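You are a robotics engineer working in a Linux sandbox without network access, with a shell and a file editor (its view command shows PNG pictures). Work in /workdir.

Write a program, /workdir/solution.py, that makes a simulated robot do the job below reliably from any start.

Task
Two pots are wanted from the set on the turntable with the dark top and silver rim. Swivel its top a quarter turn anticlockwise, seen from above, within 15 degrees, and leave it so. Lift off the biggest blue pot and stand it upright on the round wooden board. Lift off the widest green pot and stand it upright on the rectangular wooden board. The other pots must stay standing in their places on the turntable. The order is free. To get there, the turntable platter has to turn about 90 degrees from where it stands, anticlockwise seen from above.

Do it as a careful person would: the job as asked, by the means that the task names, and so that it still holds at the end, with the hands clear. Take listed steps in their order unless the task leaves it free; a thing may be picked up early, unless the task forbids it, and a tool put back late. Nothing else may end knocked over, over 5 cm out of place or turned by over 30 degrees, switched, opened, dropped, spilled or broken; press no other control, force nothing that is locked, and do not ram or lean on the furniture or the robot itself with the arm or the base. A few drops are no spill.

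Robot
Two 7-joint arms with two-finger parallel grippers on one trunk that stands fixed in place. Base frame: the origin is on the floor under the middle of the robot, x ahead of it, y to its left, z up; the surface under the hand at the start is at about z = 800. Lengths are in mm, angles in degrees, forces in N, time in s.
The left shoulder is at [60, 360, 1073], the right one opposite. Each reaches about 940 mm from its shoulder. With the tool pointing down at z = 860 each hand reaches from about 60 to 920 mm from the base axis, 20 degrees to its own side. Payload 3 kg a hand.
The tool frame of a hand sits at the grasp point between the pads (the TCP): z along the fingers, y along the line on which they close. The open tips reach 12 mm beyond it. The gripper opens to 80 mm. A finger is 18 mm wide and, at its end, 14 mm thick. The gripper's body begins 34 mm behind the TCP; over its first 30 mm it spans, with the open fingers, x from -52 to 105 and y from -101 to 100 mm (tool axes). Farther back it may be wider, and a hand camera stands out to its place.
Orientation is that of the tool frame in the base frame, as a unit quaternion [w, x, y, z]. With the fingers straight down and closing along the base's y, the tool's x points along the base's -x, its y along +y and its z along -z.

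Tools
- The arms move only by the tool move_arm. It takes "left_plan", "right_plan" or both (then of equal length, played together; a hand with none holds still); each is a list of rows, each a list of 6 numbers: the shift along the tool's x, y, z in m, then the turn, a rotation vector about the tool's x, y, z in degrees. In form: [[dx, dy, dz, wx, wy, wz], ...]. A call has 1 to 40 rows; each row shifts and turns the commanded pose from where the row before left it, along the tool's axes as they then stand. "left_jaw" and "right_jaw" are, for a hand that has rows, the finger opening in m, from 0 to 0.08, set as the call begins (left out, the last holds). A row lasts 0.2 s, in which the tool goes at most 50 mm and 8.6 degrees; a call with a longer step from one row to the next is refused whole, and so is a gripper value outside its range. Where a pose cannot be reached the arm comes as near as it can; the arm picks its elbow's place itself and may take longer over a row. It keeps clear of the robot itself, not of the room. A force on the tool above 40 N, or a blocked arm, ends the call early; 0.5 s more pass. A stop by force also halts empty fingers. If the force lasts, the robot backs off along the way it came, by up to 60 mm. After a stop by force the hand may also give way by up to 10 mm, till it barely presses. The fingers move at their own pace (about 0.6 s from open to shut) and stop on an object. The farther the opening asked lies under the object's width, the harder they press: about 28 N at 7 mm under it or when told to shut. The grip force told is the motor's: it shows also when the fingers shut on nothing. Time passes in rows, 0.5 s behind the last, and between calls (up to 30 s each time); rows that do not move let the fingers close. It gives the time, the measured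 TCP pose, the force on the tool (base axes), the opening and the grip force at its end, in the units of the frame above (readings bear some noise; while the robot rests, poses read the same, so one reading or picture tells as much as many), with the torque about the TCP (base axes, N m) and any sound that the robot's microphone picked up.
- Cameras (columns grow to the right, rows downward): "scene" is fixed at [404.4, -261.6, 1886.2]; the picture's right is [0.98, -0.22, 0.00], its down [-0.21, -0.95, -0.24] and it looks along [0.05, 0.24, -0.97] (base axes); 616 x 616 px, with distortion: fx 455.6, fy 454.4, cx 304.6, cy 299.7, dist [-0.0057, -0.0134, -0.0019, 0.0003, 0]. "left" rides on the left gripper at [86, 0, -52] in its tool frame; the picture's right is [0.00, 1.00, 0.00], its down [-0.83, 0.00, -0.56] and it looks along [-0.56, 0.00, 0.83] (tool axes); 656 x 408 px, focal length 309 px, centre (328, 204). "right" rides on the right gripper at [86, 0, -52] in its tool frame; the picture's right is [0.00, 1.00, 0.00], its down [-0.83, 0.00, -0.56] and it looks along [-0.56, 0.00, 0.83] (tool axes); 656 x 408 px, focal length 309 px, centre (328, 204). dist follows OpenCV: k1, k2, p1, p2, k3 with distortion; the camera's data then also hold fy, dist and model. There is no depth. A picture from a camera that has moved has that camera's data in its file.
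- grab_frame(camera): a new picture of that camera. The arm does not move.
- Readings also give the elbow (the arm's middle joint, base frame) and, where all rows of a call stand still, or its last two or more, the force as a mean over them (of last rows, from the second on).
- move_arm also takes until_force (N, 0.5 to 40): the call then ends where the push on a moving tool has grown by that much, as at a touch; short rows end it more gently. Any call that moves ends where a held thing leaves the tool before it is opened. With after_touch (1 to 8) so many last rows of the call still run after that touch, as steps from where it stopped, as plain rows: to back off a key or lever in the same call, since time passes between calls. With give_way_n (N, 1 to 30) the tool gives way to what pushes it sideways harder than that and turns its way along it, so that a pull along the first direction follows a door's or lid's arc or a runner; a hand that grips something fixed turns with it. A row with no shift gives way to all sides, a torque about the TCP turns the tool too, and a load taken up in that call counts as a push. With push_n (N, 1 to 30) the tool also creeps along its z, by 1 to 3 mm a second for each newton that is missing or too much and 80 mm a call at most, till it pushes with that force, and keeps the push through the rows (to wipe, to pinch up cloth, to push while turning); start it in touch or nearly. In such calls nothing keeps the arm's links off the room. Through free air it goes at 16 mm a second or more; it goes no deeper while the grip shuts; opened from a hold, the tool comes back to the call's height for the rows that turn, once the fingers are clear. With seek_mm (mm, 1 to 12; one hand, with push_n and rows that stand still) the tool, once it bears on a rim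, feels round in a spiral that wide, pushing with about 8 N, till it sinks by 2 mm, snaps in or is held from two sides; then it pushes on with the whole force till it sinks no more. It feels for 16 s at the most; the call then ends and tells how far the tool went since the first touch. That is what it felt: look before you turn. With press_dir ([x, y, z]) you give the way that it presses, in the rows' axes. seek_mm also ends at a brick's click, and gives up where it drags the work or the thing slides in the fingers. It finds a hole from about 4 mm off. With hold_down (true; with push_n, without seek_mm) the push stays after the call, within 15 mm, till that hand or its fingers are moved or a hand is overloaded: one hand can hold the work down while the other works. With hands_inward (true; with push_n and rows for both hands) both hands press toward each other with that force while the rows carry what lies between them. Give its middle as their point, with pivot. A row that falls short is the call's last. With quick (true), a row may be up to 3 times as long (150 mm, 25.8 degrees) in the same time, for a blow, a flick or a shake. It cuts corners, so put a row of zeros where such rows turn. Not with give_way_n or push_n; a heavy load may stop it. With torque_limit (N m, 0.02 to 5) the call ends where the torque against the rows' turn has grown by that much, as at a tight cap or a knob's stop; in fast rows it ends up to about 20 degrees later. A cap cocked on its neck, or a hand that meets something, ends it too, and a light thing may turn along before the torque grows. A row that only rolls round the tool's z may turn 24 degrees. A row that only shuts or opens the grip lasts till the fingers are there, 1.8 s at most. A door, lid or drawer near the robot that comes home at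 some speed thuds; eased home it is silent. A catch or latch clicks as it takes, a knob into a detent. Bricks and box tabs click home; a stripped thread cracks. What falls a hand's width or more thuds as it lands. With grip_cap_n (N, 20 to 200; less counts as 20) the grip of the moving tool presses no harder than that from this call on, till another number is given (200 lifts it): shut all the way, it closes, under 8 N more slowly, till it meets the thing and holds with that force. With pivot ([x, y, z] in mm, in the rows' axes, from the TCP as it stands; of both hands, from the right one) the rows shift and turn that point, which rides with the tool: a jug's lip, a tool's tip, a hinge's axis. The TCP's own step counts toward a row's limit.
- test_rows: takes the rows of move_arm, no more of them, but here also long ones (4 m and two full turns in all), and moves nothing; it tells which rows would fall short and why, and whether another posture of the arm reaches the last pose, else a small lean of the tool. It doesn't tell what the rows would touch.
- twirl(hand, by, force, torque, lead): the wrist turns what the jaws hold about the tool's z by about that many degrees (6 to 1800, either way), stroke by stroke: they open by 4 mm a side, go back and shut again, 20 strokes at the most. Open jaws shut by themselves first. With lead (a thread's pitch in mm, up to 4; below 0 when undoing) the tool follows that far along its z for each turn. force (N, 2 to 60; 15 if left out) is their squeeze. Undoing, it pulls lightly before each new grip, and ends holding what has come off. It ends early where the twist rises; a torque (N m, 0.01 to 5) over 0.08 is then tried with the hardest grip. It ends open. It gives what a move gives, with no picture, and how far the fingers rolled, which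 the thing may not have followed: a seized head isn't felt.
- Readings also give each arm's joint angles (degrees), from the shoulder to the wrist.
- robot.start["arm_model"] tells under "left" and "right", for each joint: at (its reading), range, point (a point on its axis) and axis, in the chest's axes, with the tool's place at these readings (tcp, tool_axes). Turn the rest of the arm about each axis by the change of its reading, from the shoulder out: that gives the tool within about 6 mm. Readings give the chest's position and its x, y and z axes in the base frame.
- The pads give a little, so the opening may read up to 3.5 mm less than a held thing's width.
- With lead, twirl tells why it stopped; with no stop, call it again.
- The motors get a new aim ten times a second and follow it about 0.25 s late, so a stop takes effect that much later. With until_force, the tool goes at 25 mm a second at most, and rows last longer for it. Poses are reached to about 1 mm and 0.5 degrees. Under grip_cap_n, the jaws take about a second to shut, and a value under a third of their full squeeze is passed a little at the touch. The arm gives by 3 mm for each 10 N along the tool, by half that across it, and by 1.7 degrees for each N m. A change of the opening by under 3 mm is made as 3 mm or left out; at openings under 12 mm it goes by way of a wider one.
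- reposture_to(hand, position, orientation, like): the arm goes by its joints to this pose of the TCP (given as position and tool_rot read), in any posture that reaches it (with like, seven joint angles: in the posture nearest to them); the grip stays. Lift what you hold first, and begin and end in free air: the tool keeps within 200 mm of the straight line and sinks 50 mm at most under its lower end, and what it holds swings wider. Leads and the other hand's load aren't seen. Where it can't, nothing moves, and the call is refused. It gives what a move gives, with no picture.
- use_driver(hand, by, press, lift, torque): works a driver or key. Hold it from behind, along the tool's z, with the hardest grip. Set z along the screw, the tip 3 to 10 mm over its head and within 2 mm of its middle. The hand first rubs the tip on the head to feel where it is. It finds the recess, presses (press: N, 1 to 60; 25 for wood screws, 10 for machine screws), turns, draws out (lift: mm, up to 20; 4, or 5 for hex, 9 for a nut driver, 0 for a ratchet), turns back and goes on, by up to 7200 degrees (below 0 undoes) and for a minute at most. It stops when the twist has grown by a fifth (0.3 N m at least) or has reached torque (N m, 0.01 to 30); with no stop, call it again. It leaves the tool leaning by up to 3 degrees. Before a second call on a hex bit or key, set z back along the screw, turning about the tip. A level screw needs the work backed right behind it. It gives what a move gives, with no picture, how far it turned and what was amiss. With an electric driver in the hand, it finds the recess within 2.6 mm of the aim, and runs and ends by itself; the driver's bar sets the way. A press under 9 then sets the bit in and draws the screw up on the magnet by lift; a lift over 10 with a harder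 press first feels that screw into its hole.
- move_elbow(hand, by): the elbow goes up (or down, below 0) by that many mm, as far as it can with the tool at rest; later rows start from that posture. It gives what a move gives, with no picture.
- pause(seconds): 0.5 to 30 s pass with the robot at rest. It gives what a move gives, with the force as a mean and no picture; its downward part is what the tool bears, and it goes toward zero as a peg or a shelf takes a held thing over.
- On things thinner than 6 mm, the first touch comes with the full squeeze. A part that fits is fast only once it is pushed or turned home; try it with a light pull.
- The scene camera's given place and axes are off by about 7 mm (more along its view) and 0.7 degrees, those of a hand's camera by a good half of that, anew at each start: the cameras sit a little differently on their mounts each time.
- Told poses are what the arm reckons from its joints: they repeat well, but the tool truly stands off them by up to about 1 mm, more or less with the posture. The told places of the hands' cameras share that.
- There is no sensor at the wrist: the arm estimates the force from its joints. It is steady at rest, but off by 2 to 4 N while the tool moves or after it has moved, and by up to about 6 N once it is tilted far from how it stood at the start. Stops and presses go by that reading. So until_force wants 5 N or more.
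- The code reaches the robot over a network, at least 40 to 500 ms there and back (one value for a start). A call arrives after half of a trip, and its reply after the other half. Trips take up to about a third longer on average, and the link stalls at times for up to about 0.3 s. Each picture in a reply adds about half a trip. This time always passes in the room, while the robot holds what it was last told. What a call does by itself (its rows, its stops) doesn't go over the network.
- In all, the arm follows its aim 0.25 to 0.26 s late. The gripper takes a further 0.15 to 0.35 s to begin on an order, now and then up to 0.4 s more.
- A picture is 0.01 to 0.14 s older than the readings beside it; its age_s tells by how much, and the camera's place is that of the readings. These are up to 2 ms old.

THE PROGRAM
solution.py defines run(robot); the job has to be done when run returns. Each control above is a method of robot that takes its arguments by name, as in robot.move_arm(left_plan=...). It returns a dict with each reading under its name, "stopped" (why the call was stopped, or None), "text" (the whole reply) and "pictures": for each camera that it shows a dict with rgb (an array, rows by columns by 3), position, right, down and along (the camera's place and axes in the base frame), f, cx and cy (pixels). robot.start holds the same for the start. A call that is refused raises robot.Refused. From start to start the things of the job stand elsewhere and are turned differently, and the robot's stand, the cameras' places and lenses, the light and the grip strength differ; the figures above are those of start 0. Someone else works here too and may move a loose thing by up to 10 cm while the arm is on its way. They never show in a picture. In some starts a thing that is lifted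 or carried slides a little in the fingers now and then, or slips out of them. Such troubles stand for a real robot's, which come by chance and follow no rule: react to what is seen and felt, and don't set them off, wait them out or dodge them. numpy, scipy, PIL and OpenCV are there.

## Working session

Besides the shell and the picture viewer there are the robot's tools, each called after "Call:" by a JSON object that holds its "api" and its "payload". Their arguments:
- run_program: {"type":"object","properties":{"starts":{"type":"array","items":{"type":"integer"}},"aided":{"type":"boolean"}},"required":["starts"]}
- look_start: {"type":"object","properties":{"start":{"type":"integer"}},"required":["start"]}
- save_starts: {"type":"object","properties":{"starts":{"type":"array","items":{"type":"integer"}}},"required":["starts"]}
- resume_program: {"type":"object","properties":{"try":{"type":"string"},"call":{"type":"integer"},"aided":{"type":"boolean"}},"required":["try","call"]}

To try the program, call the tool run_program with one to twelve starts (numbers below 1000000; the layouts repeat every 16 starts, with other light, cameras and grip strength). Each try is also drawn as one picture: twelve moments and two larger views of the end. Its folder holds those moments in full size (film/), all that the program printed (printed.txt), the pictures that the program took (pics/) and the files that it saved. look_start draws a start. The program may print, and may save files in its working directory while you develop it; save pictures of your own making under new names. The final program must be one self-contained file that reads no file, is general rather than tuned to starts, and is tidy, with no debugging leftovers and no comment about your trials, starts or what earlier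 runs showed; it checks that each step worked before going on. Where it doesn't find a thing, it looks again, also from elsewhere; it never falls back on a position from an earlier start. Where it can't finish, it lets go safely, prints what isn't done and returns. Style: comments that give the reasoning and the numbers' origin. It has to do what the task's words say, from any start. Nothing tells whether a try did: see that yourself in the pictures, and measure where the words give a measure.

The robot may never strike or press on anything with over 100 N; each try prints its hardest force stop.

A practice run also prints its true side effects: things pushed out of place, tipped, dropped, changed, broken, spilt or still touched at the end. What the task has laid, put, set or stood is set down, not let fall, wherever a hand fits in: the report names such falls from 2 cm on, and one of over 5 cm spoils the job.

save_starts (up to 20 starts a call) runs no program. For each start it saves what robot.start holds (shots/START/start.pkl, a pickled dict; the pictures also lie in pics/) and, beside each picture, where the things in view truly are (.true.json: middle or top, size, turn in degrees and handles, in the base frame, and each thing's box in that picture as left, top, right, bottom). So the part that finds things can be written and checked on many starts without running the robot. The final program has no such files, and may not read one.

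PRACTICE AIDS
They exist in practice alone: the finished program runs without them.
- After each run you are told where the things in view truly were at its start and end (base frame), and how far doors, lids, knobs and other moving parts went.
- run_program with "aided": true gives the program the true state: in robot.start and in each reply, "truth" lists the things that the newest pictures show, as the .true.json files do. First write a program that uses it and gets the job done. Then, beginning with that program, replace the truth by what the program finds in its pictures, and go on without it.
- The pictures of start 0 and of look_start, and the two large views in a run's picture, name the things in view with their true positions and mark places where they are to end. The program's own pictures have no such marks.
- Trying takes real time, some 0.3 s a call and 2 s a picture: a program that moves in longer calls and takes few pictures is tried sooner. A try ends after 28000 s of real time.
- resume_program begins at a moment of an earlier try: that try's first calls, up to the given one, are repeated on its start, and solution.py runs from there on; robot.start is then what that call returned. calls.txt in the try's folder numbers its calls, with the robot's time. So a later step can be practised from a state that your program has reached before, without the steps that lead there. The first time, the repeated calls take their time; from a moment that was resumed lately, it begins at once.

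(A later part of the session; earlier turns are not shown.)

Call:
{"api": "run_program", "payload": {"starts": [0,3,9,10,11], "aided": true}}

```text
start 0: the program ran to its end; ended at 300 s after 148 calls; force stops 0; side effects: none; picture: runs/014_start0/film.png
truly, at the start (base frame, mm): turntable platter middle [880.0, 0.0, 919.0], turned to -0.0 degrees (shut 0.0, open 90.0); large round pot middle [907.0, 104.0, 952.0], turned -98.0 degrees; wooden bat middle [352.0, -175.0, 804.0], turned 102.0 degrees; wide round pot middle [953.0, 33.0, 952.0], turned -98.0 degrees; clay board top [349.0, 169.0, 812.0], turned -106.0 degrees; drill clutch ring middle [663.0, 409.0, 958.0], turned to 320.4 degrees (shut 0.0, open 320.0); cordless drill middle [608.0, 399.0, 893.0], turned 10.0 degrees; drill chuck with its bit middle [700.0, 415.0, 958.0], turned to 0.0 degrees (shut 0.0, open 90.0); small round pot middle [799.0, -74.0, 946.0], turned -98.0 degrees; wooden rib middle [580.0, 223.0, 803.0], turned -20.0 degrees; clay board middle [349.0, 169.0, 806.0], turned -104.0 degrees; rolling pin middle [535.0, -340.0, 828.0], turned -90.0 degrees; small round pot middle [818.0, -22.0, 946.0], turned -98.0 degrees; cut-out clay disc middle [650.0, -310.0, 809.0], turned -90.0 degrees; cut-out clay disc middle [630.0, -330.0, 809.0], turned -90.0 degrees; scrap dish middle [650.0, -330.0, 818.0], turned -90.0 degrees
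truly, at the end (base frame, mm): turntable platter middle [880.0, 0.0, 919.0], turned to 96.4 degrees (shut 0.0, open 90.0); large round pot middle [359.0, -180.0, 835.0], turned -76.0 degrees; wooden bat middle [352.0, -175.0, 804.0], turned 102.0 degrees; wide round pot middle [357.0, 167.0, 839.0], turned 67.0 degrees; clay board top [349.0, 169.0, 812.0], turned -106.0 degrees; water bowl middle [370.0, 680.0, 831.0], turned -90.0 degrees; wheel speed dial middle [520.0, 622.0, 854.0], turned to 0.0 degrees (shut 0.0, open 240.0)
truly, parts that move: turntable platter turns from 0 (shut) to 90 (open) degrees: -0 at the start, -0 to 96.4 on the way, 96.4 at the end; drill clutch ring turns from 0 (shut) to 320 (open) degrees: 320.4 at the start, 320.4 to 320.4 on the way, 320.4 at the end; drill chuck with its bit turns from 0 (shut) to 90 (open) degrees: 0 at the start, 0 to 0 on the way, 0 at the end; wheel speed dial turns from 0 (shut) to 240 (open) degrees: 0 at the start, 0 to 0 on the way, 0 at the end; drill direction selector slides from -4 (shut) to 4 (open) mm: 4 at the start, 4 to 4 on the way, 4 at the end
faults {'blue': ('slip', 5, 30), 'green': ('board', 70, 70)}
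Trying the biggest blue pot again: injected slip.
The biggest blue pot stands on the round board.
The widest green pot stands on the rectangular board.
The turntable has turned by 97 degrees.

start 3: the program ran to its end; ended at 288 s after 150 calls; force stops 0; side effects: none; picture: runs/014_start3/film.png
truly, at the start (base frame, mm): turntable platter middle [880.0, 0.0, 919.0], turned to -0.0 degrees (shut 0.0, open 90.0); large round pot middle [907.0, 104.0, 952.0], turned -98.0 degrees; wooden bat middle [343.0, -104.0, 804.0], turned 86.0 degrees; wide round pot middle [953.0, 33.0, 952.0], turned -98.0 degrees; clay board top [390.0, 170.0, 812.0], turned -92.0 degrees; drill clutch ring middle [663.0, 409.0, 958.0], turned to 320.4 degrees (shut 0.0, open 320.0); drill chuck with its bit middle [700.0, 415.0, 958.0], turned to 0.0 degrees (shut 0.0, open 90.0); cordless drill middle [608.0, 399.0, 893.0], turned 10.0 degrees; wooden rib middle [580.0, 223.0, 803.0], turned -20.0 degrees; rolling pin middle [535.0, -340.0, 828.0], turned -90.0 degrees; clay board middle [390.0, 170.0, 806.0], turned -90.0 degrees; cut-out clay disc middle [630.0, -330.0, 809.0], turned -90.0 degrees; cut-out clay disc middle [650.0, -310.0, 809.0], turned -90.0 degrees; small round pot middle [799.0, -74.0, 946.0], turned -98.0 degrees; scrap dish middle [650.0, -330.0, 818.0], turned -90.0 degrees; wheel speed dial middle [520.0, 622.0, 854.0], turned to 0.0 degrees (shut 0.0, open 240.0)
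truly, at the end (base frame, mm): turntable platter middle [880.0, 0.0, 919.0], turned to 86.5 degrees (shut 0.0, open 90.0); large round pot middle [347.0, -107.0, 835.0], turned -82.0 degrees; wooden bat middle [343.0, -104.0, 804.0], turned 86.0 degrees; wide round pot middle [385.0, 161.0, 839.0], turned -22.0 degrees; clay board top [389.0, 170.0, 812.0], turned -92.0 degrees; water bowl middle [370.0, 680.0, 831.0], turned -90.0 degrees; wheel speed dial middle [520.0, 622.0, 854.0], turned to 0.0 degrees (shut 0.0, open 240.0)
truly, parts that move: turntable platter turns from 0 (shut) to 90 (open) degrees: -0 at the start, -0 to 92.1 on the way, 86.5 at the end; drill clutch ring turns from 0 (shut) to 320 (open) degrees: 320.4 at the start, 320.4 to 320.4 on the way, 320.4 at the end; drill chuck with its bit turns from 0 (shut) to 90 (open) degrees: 0 at the start, 0 to 0 on the way, 0 at the end; wheel speed dial turns from 0 (shut) to 240 (open) degrees: 0 at the start, 0 to 0 on the way, 0 at the end; drill direction selector slides from -4 (shut) to 4 (open) mm: 4 at the start, 4 to 4 on the way, 4 at the end; drill trigger slides from 0 (shut) to 8 (open) mm: -0 at the start, -0 to -0 on the way, -0 at the end
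faults {'blue': ('board', 70, -70), 'green': ('slip', 6, 60)}
Trying the widest green pot again: injected slip.
The biggest blue pot stands on the round board.
The widest green pot stands on the rectangular board.
The turntable has turned by 86 degrees.

start 9: the program ran to its end; ended at 341 s after 185 calls; force stops 0; side effects: none; picture: runs/014_start9/film.png
truly, at the start (base frame, mm): turntable platter middle [830.0, -50.0, 919.0], turned to -0.0 degrees (shut 0.0, open 90.0); large round pot middle [857.0, 54.0, 952.0], turned -98.0 degrees; wooden bat middle [314.0, -177.0, 804.0], turned 176.0 degrees; wide round pot middle [903.0, -17.0, 952.0], turned -98.0 degrees; clay board top [311.0, 263.0, 812.0], turned -158.0 degrees; drill clutch ring middle [613.0, 359.0, 958.0], turned to 320.4 degrees (shut 0.0, open 320.0); drill chuck with its bit middle [650.0, 365.0, 958.0], turned to 0.0 degrees (shut 0.0, open 90.0); small round pot middle [749.0, -124.0, 946.0], turned -98.0 degrees; drill direction selector middle [568.0, 355.0, 932.0], slid to 4.0 (shut -4.0, open 4.0); small round pot middle [768.0, -72.0, 946.0], turned -98.0 degrees; cut-out clay disc middle [600.0, -360.0, 809.0], turned -90.0 degrees; slant-mouthed pot middle [808.0, -119.0, 943.0], turned -98.0 degrees; scrap dish middle [600.0, -380.0, 818.0], turned -90.0 degrees; cut-out clay disc middle [580.0, -380.0, 809.0], turned -90.0 degrees; cut-out clay disc middle [620.0, -380.0, 809.0], turned -90.0 degrees; rolling pin middle [485.0, -390.0, 828.0], turned -90.0 degrees
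truly, at the end (base frame, mm): turntable platter middle [830.0, -50.0, 919.0], turned to 91.6 degrees (shut 0.0, open 90.0); large round pot middle [314.0, -175.0, 835.0], turned -76.0 degrees; wooden bat middle [314.0, -177.0, 804.0], turned 176.0 degrees; wide round pot middle [313.0, 262.0, 839.0], turned 35.0 degrees; clay board top [311.0, 263.0, 812.0], turned -158.0 degrees; wheel speed dial middle [470.0, 572.0, 854.0], turned to 0.0 degrees (shut 0.0, open 240.0); water bowl middle [320.0, 630.0, 831.0], turned -90.0 degrees; wheel direction switch middle [471.0, 738.0, 850.0], slid to -0.0 (shut 0.0, open 12.0)
truly, parts that move: turntable platter turns from 0 (shut) to 90 (open) degrees: -0 at the start, -0.1 to 91.6 on the way, 91.6 at the end; drill clutch ring turns from 0 (shut) to 320 (open) degrees: 320.4 at the start, 320.4 to 320.4 on the way, 320.4 at the end; drill chuck with its bit turns from 0 (shut) to 90 (open) degrees: 0 at the start, 0 to 0 on the way, 0 at the end; drill direction selector slides from -4 (shut) to 4 (open) mm: 4 at the start, 4 to 4 on the way, 4 at the end; wheel speed dial turns from 0 (shut) to 240 (open) degrees: 0 at the start, 0 to 0 on the way, 0 at the end; wheel direction switch slides from 0 (shut) to 12 (open) mm: -0 at the start, -0 to -0 on the way, -0 at the end; drill trigger slides from 0 (shut) to 8 (open) mm: -0 at the start, -0 to -0 on the way, -0 at the end
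faults {'blue': ('slip', -35, 30), 'green': ('back',)}
Trying the biggest blue pot again: injected slip.
Trying the widest green pot again: injected.
The biggest blue pot stands on the round board.
The widest green pot stands on the rectangular board.
The turntable has turned by 92 degrees.

start 10: the program ran to its end; ended at 608 s after 290 calls; force stops 1, the hardest at 48 N; side effects: pot green large tipped; pot green large was dropped, not set down; wide round pot was let fall 31 cm into its place; picture: runs/014_start10/film.png
truly, at the start (base frame, mm): turntable platter middle [830.0, 0.0, 919.0], turned to -0.0 degrees (shut 0.0, open 90.0); large round pot middle [857.0, 104.0, 952.0], turned -98.0 degrees; wooden bat middle [312.0, -208.0, 804.0], turned -177.0 degrees; wide round pot middle [936.0, -16.0, 952.0], turned 117.0 degrees; clay board top [360.0, 203.0, 812.0], turned 98.0 degrees; drill clutch ring middle [613.0, 408.0, 958.0], turned to 320.4 degrees (shut 0.0, open 320.0); drill chuck with its bit middle [650.0, 415.0, 958.0], turned to 0.0 degrees (shut 0.0, open 90.0); cordless drill middle [558.0, 399.0, 893.0], turned 10.0 degrees; small round pot middle [749.0, -74.0, 946.0], turned -98.0 degrees; small round pot middle [768.0, -23.0, 946.0], turned -98.0 degrees; slant-mouthed pot middle [808.0, -69.0, 943.0], turned -98.0 degrees; wooden rib middle [530.0, 222.0, 803.0], turned -20.0 degrees; small round pot middle [814.0, 46.0, 946.0], turned -98.0 degrees; cut-out clay disc middle [600.0, -310.0, 809.0], turned -90.0 degrees; scrap dish middle [600.0, -330.0, 818.0], turned -90.0 degrees; cut-out clay disc middle [620.0, -330.0, 809.0], turned -90.0 degrees
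truly, at the end (base frame, mm): turntable platter middle [847.0, -1.0, 919.0], turned to 80.8 degrees (shut 0.0, open 90.0); large round pot middle [310.0, -209.0, 835.0], turned -47.0 degrees; wooden bat middle [312.0, -208.0, 804.0], turned -177.0 degrees; wide round pot middle [735.0, -373.0, 824.0], turned -91.0 degrees; clay board top [360.0, 203.0, 812.0], turned 98.0 degrees; wheel speed dial middle [470.0, 622.0, 854.0], turned to 0.0 degrees (shut 0.0, open 240.0); water bowl middle [320.0, 680.0, 831.0], turned -90.0 degrees; drill direction selector middle [568.0, 404.0, 932.0], slid to 4.0 (shut -4.0, open 4.0); drill clutch ring middle [613.0, 408.0, 958.0], turned to 320.4 degrees (shut 0.0, open 320.0)
truly, parts that move: turntable platter turns from 0 (shut) to 90 (open) degrees: -0 at the start, -0.1 to 90.2 on the way, 80.8 at the end; drill clutch ring turns from 0 (shut) to 320 (open) degrees: 320.4 at the start, 320.4 to 320.4 on the way, 320.4 at the end; drill chuck with its bit turns from 0 (shut) to 90 (open) degrees: 0 at the start, 0 to 0 on the way, 0 at the end; wheel speed dial turns from 0 (shut) to 240 (open) degrees: 0 at the start, 0 to 0 on the way, 0 at the end; drill direction selector slides from -4 (shut) to 4 (open) mm: 4 at the start, 4 to 4 on the way, 4 at the end; drill trigger slides from 0 (shut) to 8 (open) mm: -0 at the start, -0 to -0 on the way, -0 at the end
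faults {'blue': ('pot', 30, 45), 'green': ('slip', 0, 60)}
Trying the biggest blue pot again: the pot is no longer where it was seen.
Trying the widest green pot again: injected slip.
Trying the widest green pot again: the rectangular board is not seen within reach under the pot.
Trying the widest green pot again: the right arm was stopped in row 7 (right hand): the force on the tool changed by as much as was asked; the commanded pose now lies on the row's line, as far along as the tool got.
Trying the widest green pot again: the right arm was stopped in row 6 (right hand): the force on the tool changed by as much as was asked; the commanded pose now lies on the row's line, as far along as the tool got.
Trying the widest green pot again: the right arm was stopped in row 6 (right hand): the force on the tool changed by as much as was asked; the commanded pose now lies on the row's line, as far along as the tool got.
Trying the widest green pot again: the right arm was stopped in row 6 (right hand): the force on the tool changed by as much as was asked; the commanded pose now lies on the row's line, as far along as the tool got.
Not done: the widest green pot could not be stood on its board.
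The biggest blue pot stands on the round board.
Not done: the pots on the turntable could not be matched to tell its turn.

start 11: the program ran to its end; ended at 344 s after 176 calls; force stops 0; side effects: none; picture: runs/014_start11/film.png
truly, at the start (base frame, mm): turntable platter middle [830.0, 50.0, 919.0], turned to -0.0 degrees (shut 0.0, open 90.0); large round pot middle [857.0, 154.0, 952.0], turned -98.0 degrees; wooden bat middle [312.0, -156.0, 804.0], turned -172.0 degrees; wide round pot middle [916.0, 20.0, 952.0], turned 86.0 degrees; clay board top [321.0, 166.0, 812.0], turned 100.0 degrees; small round pot middle [749.0, -24.0, 946.0], turned -98.0 degrees; drill clutch ring middle [613.0, 458.0, 958.0], turned to 320.4 degrees (shut 0.0, open 320.0); drill chuck with its bit middle [650.0, 465.0, 958.0], turned to 0.0 degrees (shut 0.0, open 90.0); drill direction selector middle [568.0, 454.0, 932.0], slid to 4.0 (shut -4.0, open 4.0); slant-mouthed pot middle [808.0, -19.0, 943.0], turned -98.0 degrees; small round pot middle [768.0, 27.0, 946.0], turned -98.0 degrees; cut-out clay disc middle [600.0, -260.0, 809.0], turned -90.0 degrees; scrap dish middle [600.0, -280.0, 818.0], turned -90.0 degrees; cut-out clay disc middle [620.0, -280.0, 809.0], turned -90.0 degrees; cut-out clay disc middle [580.0, -280.0, 809.0], turned -90.0 degrees; cordless drill middle [558.0, 449.0, 893.0], turned 10.0 degrees
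truly, at the end (base frame, mm): turntable platter middle [830.0, 50.0, 919.0], turned to 93.9 degrees (shut 0.0, open 90.0); large round pot middle [314.0, -152.0, 835.0], turned -55.0 degrees; wooden bat middle [312.0, -156.0, 804.0], turned -172.0 degrees; wide round pot middle [323.0, 165.0, 839.0], turned -8.0 degrees; clay board top [321.0, 166.0, 812.0], turned 100.0 degrees; water spray bottle trigger middle [429.0, -901.0, 980.0], turned to -0.0 degrees (shut 0.0, open 20.0); wheel speed dial middle [470.0, 672.0, 854.0], turned to 0.0 degrees (shut 0.0, open 240.0); drill clutch ring middle [613.0, 458.0, 958.0], turned to 320.4 degrees (shut 0.0, open 320.0); water bowl middle [320.0, 730.0, 831.0], turned -90.0 degrees
truly, parts that move: turntable platter turns from 0 (shut) to 90 (open) degrees: -0 at the start, -0.2 to 94.4 on the way, 93.9 at the end; drill clutch ring turns from 0 (shut) to 320 (open) degrees: 320.4 at the start, 320.4 to 320.4 on the way, 320.4 at the end; drill chuck with its bit turns from 0 (shut) to 90 (open) degrees: 0 at the start, 0 to 0 on the way, 0 at the end; drill direction selector slides from -4 (shut) to 4 (open) mm: 4 at the start, 4 to 4 on the way, 4 at the end; wheel speed dial turns from 0 (shut) to 240 (open) degrees: 0 at the start, 0 to 0 on the way, 0 at the end; water spray bottle trigger turns from 0 (shut) to 20 (open) degrees: -0 at the start, -0 to -0 on the way, -0 at the end; drill trigger slides from 0 (shut) to 8 (open) mm: -0 at the start, -0 to -0 on the way, -0 at the end
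faults {'blue': ('slip', 0, 30), 'green': ('slip', -40, 60)}
Trying the biggest blue pot again: injected slip.
Trying the widest green pot again: injected slip.
The biggest blue pot stands on the round board.
The widest green pot stands on the rectangular board.
The turntable has turned by 94 degrees.
```

```bash
cd /workdir
n=$(grep -n DROP runs/014_start10/log.txt | cut -d: -f1); tail -n +$((n-2)) runs/014_start10/log.txt | head -75 | grep -v "find_platter\|ease_shut\|look_down/travel\|look_down/grip\|park/travel" | sed -e 's/<module>\///' -e "s/('turnt', \[[0-9., -]*851.0\], 0)//" -e 's/\.0\([],]\)/\1/g' -e "s/[',]//g" -e 's/(large[^)]*) //; s/(woode[^)]*) //; s/(clay[^)]*)//' | cut -c1-200
```

```text
95 193.3 deliver/transfer/mv l [857.4 150.1 1025.2] F [-0.4 -0.3 -2.5] w 5.6 q [16 50 -2 54 0 61 7]  
96 195.9 deliver/transfer/mv l [615.6 43.5 1024.3] F [1.7 -0.7 -2.6] w 5.6 q [31 12 -1 115 -9 39 29]  
DROP
97 197.7 transfer/mv/grip l [615.5 42.5 1025.1] F [0.9 -1.1 1.2] w 60.5 q [31 12 -1 114 -9 40 29]  [heard: thud]
98 199.3 transfer/mv/grip l [615.5 42.5 1024.9] F [0.9 -1.1 1.3] w 0.0 q [31 12 -1 114 -9 40 29]  
99 200.7 deliver/transfer/grip l [615.5 42.5 1024.9] F [0.8 -1.2 1.1] w 30.1 q [31 12 -1 114 -9 40 29]  
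100 202.4 deliver/transfer/rise l [615.5 42.5 1074.5] F [1.2 -1.7 -1] w 30.1 q [31 9 0 111 -8 46 28]  
101 203.5 deliver/transfer/withdraw l [615.8 42.5 1100.3] F [1.2 -0.2 0] w 30.1 q [31 8 0 109 -8 50 28]  
104 PIC left on_board/look_down/look [(turnt [830 0 919] 90.2) (wide  [677 50 827] 0) ]
  find_board 0.1s ([360. 200. 812.] 99 0.97)
  find_pots 0.0s ()
106 PIC left on_board/look_down/look [(turnt [830 0 919] 90.2) (wide  [677 50 827] 0)]
  find_board 0.1s ([360. 200. 812.] 99 0.97)
  find_pots 0.0s ()
108 PIC scene search_board/search_board/views [(turnt [830 0 919] 90.2) (wide  [677 50 827] 0)]
  find_board 0.6s ([356. 184. 812.] 99 0.97)
110 PIC right survey_turntable/look_down/look [(turnt [830 0 919] 90.2) (wide  [677 50 827] 0)]
  find_pots 0.1s (g31@[778. -20. 947.]:1.00 g25@[893.  -24.  942.8]:0.91 b28@[849.  -66.  944.9]:0.84 b28@[900.  -84.  944.9]:0.82)
113 PIC left survey_turntable/look_down/look [(turnt [830 0 919] 90.2) (wide  [677 50 827] 0)]
  find_pots 0.1s (g31@[781. -14. 947.]:1.00 g25@[893.  -19.  942.8]:0.91 b28@[899.  -75.  944.9]:0.77 b28@[850.  -59.  944.9]:0.74 g34@[698.   47.  949.5]:0.50)
116 PIC right survey_turntable/look_down/look [(turnt [830 0 919] 90.2) (wide  [677 50 827] 0)]
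  find_pots 0.1s (g31@[777. -19. 947.]:1.00 g25@[893.  -24.  942.8]:0.90 b28@[849.  -66.  944.9]:0.84 b28@[900.  -84.  944.9]:0.80)
118 PIC scene locate/locate/views [(turnt [830 0 919] 90.2) (wide  [677 50 827] 0)]
  find_pots 0.3s (g34@[781.  -45.  829.5]:0.91 g28@[908.  -52.  824.9]:0.88 b31@[856. -97. 827.]:0.79 b34@[ 299.  -224.   829.5]:0.77 b31@[ 913. -117.  827.]:0.76 g48@[668.  31. 832.]:0.58)
  refine g48@[666.  32. 827.]:0.59
120 PIC left locate/look_down/look [(turnt [830 0 919] 90.2) (wide  [677 50 827] 0) ]
  find_pots 0.1s (g48@[674.  50. 832.]:0.61)
  refine g48@[674.  51. 827.]:0.61
  plan_pinch 0.2s ((right green 1 40) 3.80)
122 259.7 transfer/approach/travel r [573.9 89.2 1099.9] F [-2.7 -0.6 0.3] w 80.1 q [78 13 -36 112 -35 32 67]  
123 261.4 transfer/approach/mv r [612.8 91.1 913.6] F [-2.8 0.8 0.5] w 30.4 q [72 37 -36 109 -35 10 76]  
124 PIC right transfer/approach/look [(turnt [830 0 919] 90.2) (wide  [677 50 827] 0)  ]
  refine g48@[678.  49. 827.]:0.85
125 263.5 transfer/approach/mv r [675.4 94.6 886.5] F [-3.1 0.9 -0.7] w 30.4 q [60 45 -27 97 -30 12 68]  
126 PIC right transfer/approach/look [(turnt [830 0 919] 90.2) (wide  [677 50 827] 0)  ]
  refine g48@[684.  49. 827.]:0.65
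127 test every row is in reach
128 267.2 transfer/take/mv r [675.1 92.3 844.2] F [-2.9 2.3 0.8] w 30.4 q [61 51 -30 95 -30 8 72]  
129 268.2 deliver/transfer/take r [674.6 93.9 844.9] F [-2.4 1.4 0.4] w 30.4 q [61 51 -30 95 -30 8 72]  
139 283.6 deliver/transfer/mv r [674.3 93.2 928.7] F [-0.2 -0.1 -11.3] w 5.9 q [60 40 -27 98 -29 14 66]  
140 289.3 deliver/transfer/mv r [316.4 208.2 1052.4] F [-0.8 1.2 -0.7] w 5.6 q [66 4 -3 132 -22 5 24]  
141 PIC right aim_at_board/aim_at_board/look [(turnt [828 6 919] 84.9) (wide  [355 187 1039] 13) ]
  find_board 0.1s None
142 291.2 aim_at_board/aim_at_board/rise r [316.2 208.3 1132.8] F [-2.4 0.6 -1.3] w 5.6 q [65 -3 0 129 -11 16 13]  
143 PIC right aim_at_board/aim_at_board/look [(turnt [828 6 919] 84.9) (wide  [355 187 1119] 12) ]
  find_board 0.1s None
144 293.0 aim_at_board/aim_at_board/rise r [316.6 208.7 1212.9] F [-2.1 2.8 -2.9] w 5.6 q [65 -8 0 121 -7 27 10]  
145 PIC right aim_at_board/aim_at_board/look [(turnt [828 6 919] 84.9) (wide  [356 187 1199] 12) ]
  find_board 0.1s None
146 294.9 aim_at_board/aim_at_board/rise r [316.5 208.2 1292.5] F [-4.2 2.1 -2.3] w 5.6 q [65 -9 1 111 -5 39 8]  
147 PIC right aim_at_board/aim_at_board/look [(turnt [828 6 919] 84.9) (wide  [355 187 1279] 12)]
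  find_board 0.1s None
148 296.7 aim_at_board/aim_at_board/rise r [316.7 208.5 1372.4] F [-4 0.5 -2.9] w 5.6 q [64 -8 2 98 -4 50 7]  
149 305.5 transfer/put_back/mv r [676.4 94.3 985.2] F [-0.8 0 -2.8] w 5.6 q [59 34 -25 98 -29 20 63]  
150 306.9 transfer/put_back/mv r [667.9 104.4 944.7] F [-19.7 9.5 19.8] w 9.8 q [62 39 -28 98 -31 16 68]  
151 307.9 transfer/put_back/mv r [675.1 92.9 934.8] F [-21.7 7.3 27.8] w 10.5 q [60 40 -27 98 -30 17 66]  
152 308.9 put_back/set_down/mv r [674 94.9 937.1] F [-11.4 2 5.6] w 7.0 q [62 40 -29 97 -30 19 68] stopped in row 2 (right hand): the force on the tool passed its limit at 48 N (the readings are from 
153 311.3 transfer/put_back/touch_down r [670 99.5 933.1] F [-9.2 0.9 2.8] w 6.3 q [63 41 -30 96 -31 19 69] stopped in row 8 (right hand): the force on the tool changed by as much as was asked; the co
154 313.7 transfer/put_back/touch_down r [668 101.3 929.5] F [-7.1 2.9 2.4] w 5.9 q [65 42 -31 96 -31 20 71] stopped in row 8 (right hand): the force on the tool changed by as much as was asked; the c
```

```bash
cd /workdir; ls; ls dev; wc -l dev/p_*.py; cat dev/p_head.py; cat dev/p_job.py
```

```text
dev
pics
runs
shots
solution.py
start0
aided1.py
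build.sh
e1.py
e2.py
e3.py
fault.sh
feat.py
kin.py
lg.sh
lib0.py
mont.py
p_arm.py
p_debug.py
p_fault.py
p_head.py
p_job.py
p_plan.py
p_vision.py
sm.py
sol_012_dbg.py
sol_013_dbg.py
v1.py
v2.py
  155 dev/p_arm.py
   46 dev/p_debug.py
   33 dev/p_fault.py
  101 dev/p_head.py
  354 dev/p_job.py
  157 dev/p_plan.py
  216 dev/p_vision.py
 1062 total
"""Turn the turntable a quarter turn, then stand two of its pots on their boards.

A fingertip pressed on the platter drags it round. Each pot is then pinched by
its wall (the green one is wider than the jaws open), carried off and lowered
until it touches. The cameras check every step before the next one begins.

Lengths are in mm and angles in degrees, in the base frame unless said otherwise.
"""
import itertools
from collections import namedtuple

import cv2
import numpy as np
from scipy import ndimage, signal
from scipy.spatial.transform import Rotation

UP = np.array([0.0, 0.0, 1.0])

# Sizes of the things, as measured on them. Their places always come from pictures.
TABLE = 800.0
PLATTER_TOP = TABLE + 125
PLATTER_RADIUS = 150
PLATTER_EDGES = ((143, 0), (150, 10))   # the bevelled rim's two edges: radius, depth under the top
POT_HEIGHT = 54                         # of both wanted pots; the small ones are about 42
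# All pots are bulged bowls: their radius against their height, both as fractions.
POT_PROFILE = np.array([(0, 0.48), (0.1, 0.68), (0.26, 0.88), (0.5, 0.99), (0.72, 0.99), (0.97, 0.88)])
POT_RADII = (25, 28, 31, 34.5, 38, 43, 48.5, 54)    # sizes tried in a picture, about 11 % apart
GLAZED = 0.2                            # colour strength from which a pixel is a pot's; grey is 0
DRILL_RADIUS, DRILL_TOP = 100, TABLE + 190          # the one tall thing near the boards

# What goes where. The other pots have radii of 28 (blue) and up to 31 (green).
Order = namedtuple("Order", "name colour radius board board_size board_top")
ORDERS = (Order("biggest blue pot", "blue", 38, "round", (230, 230), TABLE + 8),
          Order("widest green pot", "green", 48.5, "rectangular", (260, 170), TABLE + 12))
TURN, TURN_TOLERANCE = 90, 15

WORKPLACE = np.array([600.0, 0.0, TABLE])   # the middle of what the arms can reach on the table
WORK_RADIUS = 550
STRAY = 140             # how far from its last place a thing is sought: 100 if moved, 40 of error
FAIR_FIT = 0.45         # share of an outline that must match; a wrong place gets about a third
HOVER = TABLE + 85      # of a carried pot's foot: over the rolling pin (55) and a pot on a board (66)
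CRUISE = TABLE + 300    # of the TCP in free travel: with 50 of sag it still clears pots and drill

# The robot, from its description and its arm model.
SHOULDER = np.array([60.0, 360.0, 1073.0])          # the left one
CAMERA = np.array([86.0, 0.0, -52.0])               # in the tool frame
CAMERA_SLANT = 34                                   # its view against the tool's z
FINGER_DEPTH = 80                                   # from it to the fingers, along its view
FINGER_ROWS = 110                                   # they fill the lowest rows of its picture
PINCH_OPENING = 30      # 12 mm of room on each side of a wall, and still fits the blue pot's mouth

Pot = namedtuple("Pot", "colour middle radius fit")
Board = namedtuple("Board", "middle yaw fit")
Cylinder = namedtuple("Cylinder", "middle radius top")


class Trouble(Exception):
    """A step did not go as planned."""


def unit(angle):
    """The level unit vector at this angle from the base's x."""
    return np.array([np.cos(np.radians(angle)), np.sin(np.radians(angle)), 0.0])


def direction(vector):
    return np.degrees(np.arctan2(vector[1], vector[0]))


def apart(a, b):
    """Distance as seen from above."""
    return np.hypot(*(a - b)[:2])


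def at_height(point, z):
    return np.array([point[0], point[1], z], float)


def turned(point, about, angle):
    """The point turned anticlockwise about an upright axis, by one angle or by each of many."""
    return about + Rotation.from_rotvec(np.multiply.outer(angle, UP), degrees=True).apply(point - about)


def pot_height(radius):
    return min(POT_HEIGHT, 1.42 * radius)


def foot_of(pot):
    return pot.middle - pot_height(pot.radius) / 2 * UP


def standing(order, foot):
    """The wanted pot as it would stand at foot."""
    return Pot(order.colour, foot + POT_HEIGHT / 2 * UP, order.radius, 0)


def is_wanted(pot, order):
    """Its colour, and its size to within one of the sizes tried."""
    return pot.colour == order.colour and abs(pot.radius / order.radius - 1) < 0.15


# ---------------------------------------------------------------- the job

class Job:
    """What is known of the table, and the steps that work on it."""

    def __init__(self, robot):
        self.robot = robot
        self.arms = [Arm(robot, "left"), Arm(robot, "right")]
        self.platter, self.pots = None, []      # the turntable's top and the pots on it, as last seen
        self.first_platter, self.first_pots = None, []      # the same before the turn
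        self.drill = []
        self.boards = {}        # by order
        self.placed = {}        # the wanted pots that were seen standing on their boards

    def obstacles(self):
        return (self.drill + [as_obstacle(pot) for pot in [*self.pots, *self.placed.values()]]
                + [Cylinder(self.platter, PLATTER_RADIUS, PLATTER_TOP)])

    def make_room(self, arm):
        """Park the other arm and bring this one up to where it can travel."""
        for other in self.arms:
            if other is not arm:
                other.park()
        arm.rise(CRUISE)

    # -- looking

    def look_down(self, target, height=330, arm=None):
        """A hand camera's picture of target from above, where the pots hide each other least.

        From 330 up the platter fills two thirds of the picture. With the camera ahead of
        the fingers, the pitch that a far target needs for reach also steepens the view.
        """
        if arm is None:     # the nearer one, rather the one that is out already
            arm = min(self.arms, key=lambda arm: apart(arm.shoulder, target) + 100 * arm.parked)
        self.make_room(arm)
        heading = arm.bearing(target)
        pitch = np.interp(apart(arm.shoulder, target), (350, 850, 1000), (0, 48, 62))
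        height = max(height, CRUISE + 100 - target[2])
        camera = target + height * (UP - np.tan(np.radians(pitch - CAMERA_SLANT)) * unit(heading))
        arm.travel(camera - tool_rotation(heading, pitch, 180) @ CAMERA, heading, pitch, 180)
        if arm.opening < 75:
            arm.grip(80)
        return arm.look()

    def views(self):
        """Pictures to search in: the scene camera's, then the hands' of each quarter of the table."""
        for arm in self.arms:
            arm.park()
        yield View(self.robot.grab_frame(camera="scene")["pictures"]["scene"])
        for offset in itertools.product((-180, 180), (250, -250), (0,)):
            yield self.look_down(WORKPLACE + offset, 450)

    def survey_turntable(self, near, within, arm=None):
        """Measure the platter and the pots on it; True if both were seen."""
        for height in (330, 400):
            view = self.look_down(at_height(near, PLATTER_TOP), height, arm)
            platter, fit = find_platter(view, near, within)
            pots = [pot for pot in find_pots(view, platter, PLATTER_RADIUS)
                    if apart(pot.middle, platter) < PLATTER_RADIUS]
            if fit > FAIR_FIT and len(pots) >= 3:
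                self.platter, self.pots = platter, pots
                return True
        return False

    def resurvey(self, arm=None):
        if not any(self.survey_turntable(self.platter, within, arm) for within in (40, STRAY)):
            raise Trouble("the turntable is no longer seen")

    def find_turntable(self):
        self.drill = next(filter(None, map(find_drill, self.views())), [])
        for view in self.views():
            # A far camera's tilt on its mount shifts what it sees by a few centimetres.
            if self.survey_turntable(find_platter(view, WORKPLACE, WORK_RADIUS)[0], 60):
                self.first_platter, self.first_pots = self.platter, self.pots
                return
        raise Trouble("the turntable was not found")

    def search_board(self, order):
        for view in self.views():
            board = find_board(view, order, WORKPLACE, WORK_RADIUS)
            if board:
                self.boards[order] = board
                return
        raise Trouble(f"the {order.board} board was not found")

    def level_at(self, point):
        """The height of the table or board under this point."""
        for order, board in self.boards.items():
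            if board_mask(order, board.yaw, point - board.middle):
                return order.board_top
        return TABLE

    def pot_on_table(self, view, order, near, within):
        """The wanted pot standing on the table or a board in this picture, or None."""
        for pot in find_pots(view, at_height(near, TABLE + 5), within):
            # What stands on the platter would be misjudged as a larger pot farther down.
            sight = pot.middle - view.origin
            passing = view.origin + sight * (PLATTER_TOP + 25 - view.origin[2]) / sight[2]
            if is_wanted(pot, order) and apart(passing, self.platter) > PLATTER_RADIUS - 10:
                foot = at_height(pot.middle, self.level_at(pot.middle))
                return refine_pot(view, standing(order, foot), 12)
        return None

    def locate(self, order):
        """The wanted pot: on the turntable or, if it has left that, anywhere on the table."""
        for arm in (None, *self.arms):
            self.resurvey(arm)
            pot = max((pot for pot in self.pots if is_wanted(pot, order)),
                      key=lambda pot: pot.radius, default=None)
            if pot:
                self.pots = [other for other in self.pots if other is not pot]
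                return standing(order, foot_of(pot))
        for view in self.views():
            pot = self.pot_on_table(view, order, WORKPLACE, WORK_RADIUS)
            if pot:
                pot = self.pot_on_table(self.look_down(pot.middle), order, pot.middle, STRAY)
            if pot:
                return pot
        raise Trouble(f"the {order.name} was not found standing anywhere")

    def on_board(self, order):
        """Look whether the pot stands on its board, with all of its width inside the edge."""
        self.placed.pop(order, None)
        for height in (330, 450):
            board = self.boards[order]
            view = self.look_down(board.middle, height)
            board = self.boards[order] = find_board(view, order, board.middle, STRAY) or board
            pot = self.pot_on_table(view, order, board.middle, STRAY)
            if pot and board_mask(order, board.yaw, pot.middle - board.middle, -order.radius):
                self.placed[order] = pot
                return True
        return False

    # -- the turn

    def drag(self, stroke):
        """Press the shut fingertips on the platter and take it along the stroke."""
        arm = stroke.arm
        self.make_room(arm)
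        position, heading = stroke.pose(0)[0], stroke.heading(0)
        arm.travel(at_height(position - 80 * unit(heading), CRUISE), heading, stroke.pitch)
        try:
            arm.move([stroke.pose(0, 70)], jaw=0)
            # From so low the pots hide each other, so the three clearest vouch for the place.
            view = arm.look()
            if np.mean(sorted(refine_pot(view, pot, 12).fit for pot in self.pots)[-3:]) < FAIR_FIT:
                raise Trouble("the turntable is no longer where it was seen")
            arm.move([stroke.pose(0, 10)], step=10, until_force=8)
            if not arm.touch_down(position[2] - 8) or arm.position[2] > position[2] + 6:
                raise Trouble("the fingertips did not meet the platter's top")
            above = arm.position[2] - position[2]
            # Rows of 3 degrees are too slow to set the pots sliding. A push of 8 N is
            # well over the force estimate's error, and far from tipping the stand.
            angles = np.linspace(0, stroke.span, int(abs(stroke.span) / 3) + 2)[1:]
            arm.play([stroke.pose(angle, above) for angle in angles],
                     push_n=8, press_dir=(-arm.rotation.T @ UP).tolist())
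        finally:
            arm.rise(PLATTER_TOP + 90)
            arm.withdraw()

    def swivel(self):
        """Drag the platter until the pots show the quarter turn, within half of its tolerance."""
        for _ in range(5):
            missing = TURN - turn_between(self.first_pots, self.pots)
            if abs(missing) <= TURN_TOLERANCE / 2:
                return
            try:
                self.drag(plan_stroke(self.arms, self.platter, self.pots, missing))
            except Trouble as trouble:
                print(f"Trying the turn again: {trouble}.")
            self.resurvey()

    # -- the pots

    def approach(self, pinch, heading, pot):
        """Bring the open fingers just over the pot's wall; returns the pot as seen on the way."""
        arm = pinch.arm
        self.make_room(arm)
        position, rotation = pinch.pose(foot_of(pot), heading)
        # From 90 back along the fingers the pot is in the middle of the picture.
        vantage = position - 90 * rotation[:, 2]
        arm.travel(at_height(vantage - 40 * unit(heading), CRUISE), heading, pinch.pitch)
        arm.move([(vantage, rotation)], jaw=PINCH_OPENING)
        pot = refine_pot(arm.look(), pot, 21)
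        if pot.fit > FAIR_FIT:
            # At 42 above the grip the tips are still 10 over the rim. A last look
            # from there tells whether someone has moved the pot meanwhile.
            arm.move([pinch.pose(foot_of(pot), heading, 42)], step=20, within=2)
            again = refine_pot(arm.look(), pot, 21)
            if again.fit > FAIR_FIT and apart(again.middle, pot.middle) < 9:
                return pot
        raise Trouble("the pot is no longer where it was seen")

    def take(self, pinch, heading, pot):
        """Close on the pot's wall, aiming so that the jaws draw it away from its neighbours."""
        arm = pinch.arm
        arm.move([pinch.pose(foot_of(pot), heading)], step=4, within=3, until_force=8)
        arm.play([pinch.pose(foot_of(pot) + shift_away(pot, self.pots), heading)], step=2)
        arm.ease_shut()
        if not arm.holds_wall():
            raise Trouble("the fingers did not close on the pot's wall")

    def aim_at_board(self, pinch, heading):
        """Centre the held pot over its board as it lies now; returns the heading for that."""
        arm, order = pinch.arm, pinch.order
        for _ in range(4):
            if not arm.holds_wall():
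                raise Trouble("the pot has slipped out of the fingers")
            expected = self.boards[order].middle
            board = find_board(arm.look(), order, expected, STRAY)
            if board is None:
                arm.rise(arm.position[2] + 80)      # for a wider view
                continue
            self.boards[order] = board
            options = [option for _, option in pinch.headings(board.middle, self.obstacles())]
            if not options:
                break
            heading = min(options, key=lambda option: abs(option - heading))
            foot = at_height(board.middle, arm.position[2] - pinch.height)
            arm.move([pinch.pose(foot, heading)], step=25)
            # A board that lay far off was seen only in part, and is measured again.
            if apart(board.middle, expected) < 35:
                return heading
        raise Trouble(f"the {order.board} board is not seen within reach under the pot")

    def set_down(self, pinch, foot, heading):
        """Stand the held pot at foot. The fingers open only once it is borne."""
        arm = pinch.arm
        # The pot may have slid or tilted in the fingers, so feel from 25 above to 15 below.
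        arm.move([pinch.pose(foot, heading, 25)], step=15)
        if not arm.touch_down(foot[2] + pinch.height - 15):
            raise Trouble("the pot met nothing to stand on")
        self.let_go(pinch, foot, heading)

    def let_go(self, pinch, foot, heading):
        """Open, draw the fingers out upward, and see that the pot has stayed behind.

        A pot that rocks upright can put its incurved lip over the inner pad. So that
        finger goes toward the middle of the mouth, as far as there is room for the outer one.
        """
        arm = pinch.arm
        low, rotation = arm.position, arm.rotation
        openings = [opening for opening in np.linspace(PINCH_OPENING, 2 * pinch.order.radius - 32, 4)
                    if clearance(hand_points(opening), low, rotation, self.obstacles()) > 2]
        arm.grip(PINCH_OPENING / 2)     # lets it settle between the fingers
        arm.grip(max(openings, default=PINCH_OPENING))
        for _ in range(2):
            arm.rise(arm.position[2] + 70, step=8)
            if refine_pot(arm.look(), standing(pinch.order, foot), 24).fit > FAIR_FIT:
                return
            # If it hangs on the finger, standing it down and moving inward unhooks it.
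            arm.touch_down(low[2])
            arm.play([(arm.position - 8 * pinch.outward(heading), rotation)], step=2)
            arm.touch_down(low[2])

    def put_back(self, pinch, foot, heading, way):
        """After trouble with the pot in hand: back along the way, and stand it where it stood."""
        arm = pinch.arm
        try:
            if apart(arm.position, way[0][0]) > 20:
                nearest = np.argmin([np.linalg.norm(position - arm.position) for position, _ in way])
                arm.rise(way[nearest][0][2])
                arm.move(way[nearest::-1], step=20)
            self.set_down(pinch, foot, heading)
        except Trouble:
            if arm.holds_wall():
                arm.touch_down(TABLE + 20)
            arm.grip(PINCH_OPENING)

    def transfer(self, pinch, heading, pot):
        """One try at bringing the pot to its board. The hand ends empty and clear in any case."""
        arm, way = pinch.arm, None
        try:
            pot = self.approach(pinch, heading, pot)
            way, arrival = plan_carry(pinch, foot_of(pot), heading, self.boards[pinch.order].middle,
                                      self.platter, self.obstacles())
            self.take(pinch, heading, pot)
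            arm.move(way[:1], step=12)      # gently from among its neighbours
            arm.move(way[1:], step=30)
            arrival = self.aim_at_board(pinch, arrival)
            self.set_down(pinch, self.boards[pinch.order].middle, arrival)
        except Trouble:
            if way and arm.holds_wall():
                self.put_back(pinch, foot_of(pot), heading, way)
            else:
                arm.grip(PINCH_OPENING)
            raise
        finally:
            arm.rise(arm.position[2] + 50, step=10)
            arm.withdraw()

    def deliver(self, order):
        """Bring the pot to its board, anew from wherever it is until it is seen standing there."""
        failed = []
        for _ in range(6):
            self.search_board(order)
            pot = self.locate(order)
            pinch, heading = plan_pinch(self.arms, order, foot_of(pot), self.boards[order].middle,
                                        self.obstacles(), failed)
            try:
                self.transfer(pinch, heading, pot)
            except Trouble as trouble:
                print(f"Trying the {order.name} again: {trouble}.")
            if self.on_board(order):
                return
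            failed.append(pinch)
        raise Trouble(f"the {order.name} could not be stood on its board")

    # -- the whole

    def check_pot(self, order):
        if not self.on_board(order):
            self.deliver(order)
        print(f"The {order.name} stands on the {order.board} board.")

    def check_turntable(self):
        """Lifting a pot can nudge the platter, so its turn is measured and mended once more."""
        self.resurvey()
        self.swivel()
        turn = turn_between(self.first_pots, self.pots)
        if abs(turn - TURN) > TURN_TOLERANCE - 3:   # 3 is what the pots' pattern can be off by
            raise Trouble(f"the turntable has turned by {turn:.0f} degrees instead of {TURN}")
        print(f"The turntable has turned by {turn:.0f} degrees.")
        for pot in self.first_pots:
            place = self.platter + turned(pot.middle, self.first_platter, turn) - self.first_platter
            if not (any(is_wanted(pot, order) for order in ORDERS)
                    or any(apart(place, other.middle) < pot.radius for other in self.pots)):
                raise Trouble(f"a small {pot.colour} pot is not seen in its place")

    def attempt(self, step, *arguments):
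        """Run a step. Trouble in it is told, and does not keep the other steps from running."""
        try:
            step(*arguments)
            return True
        except (Trouble, self.robot.Refused) as trouble:
            print(f"Not done: {trouble}.")
            return False

    def run(self):
        if self.attempt(self.find_turntable):
            # The turn comes first, while all the pots' pattern is there to measure it by.
            self.attempt(self.swivel)
            delivered = [order for order in ORDERS if self.attempt(self.deliver, order)]
            # Everything must still hold once the rest is done.
            for order in delivered:
                self.attempt(self.check_pot, order)
            self.attempt(self.check_turntable)
        for arm in self.arms:
            self.attempt(arm.park)


def run(robot):
    Job(robot).run()
```

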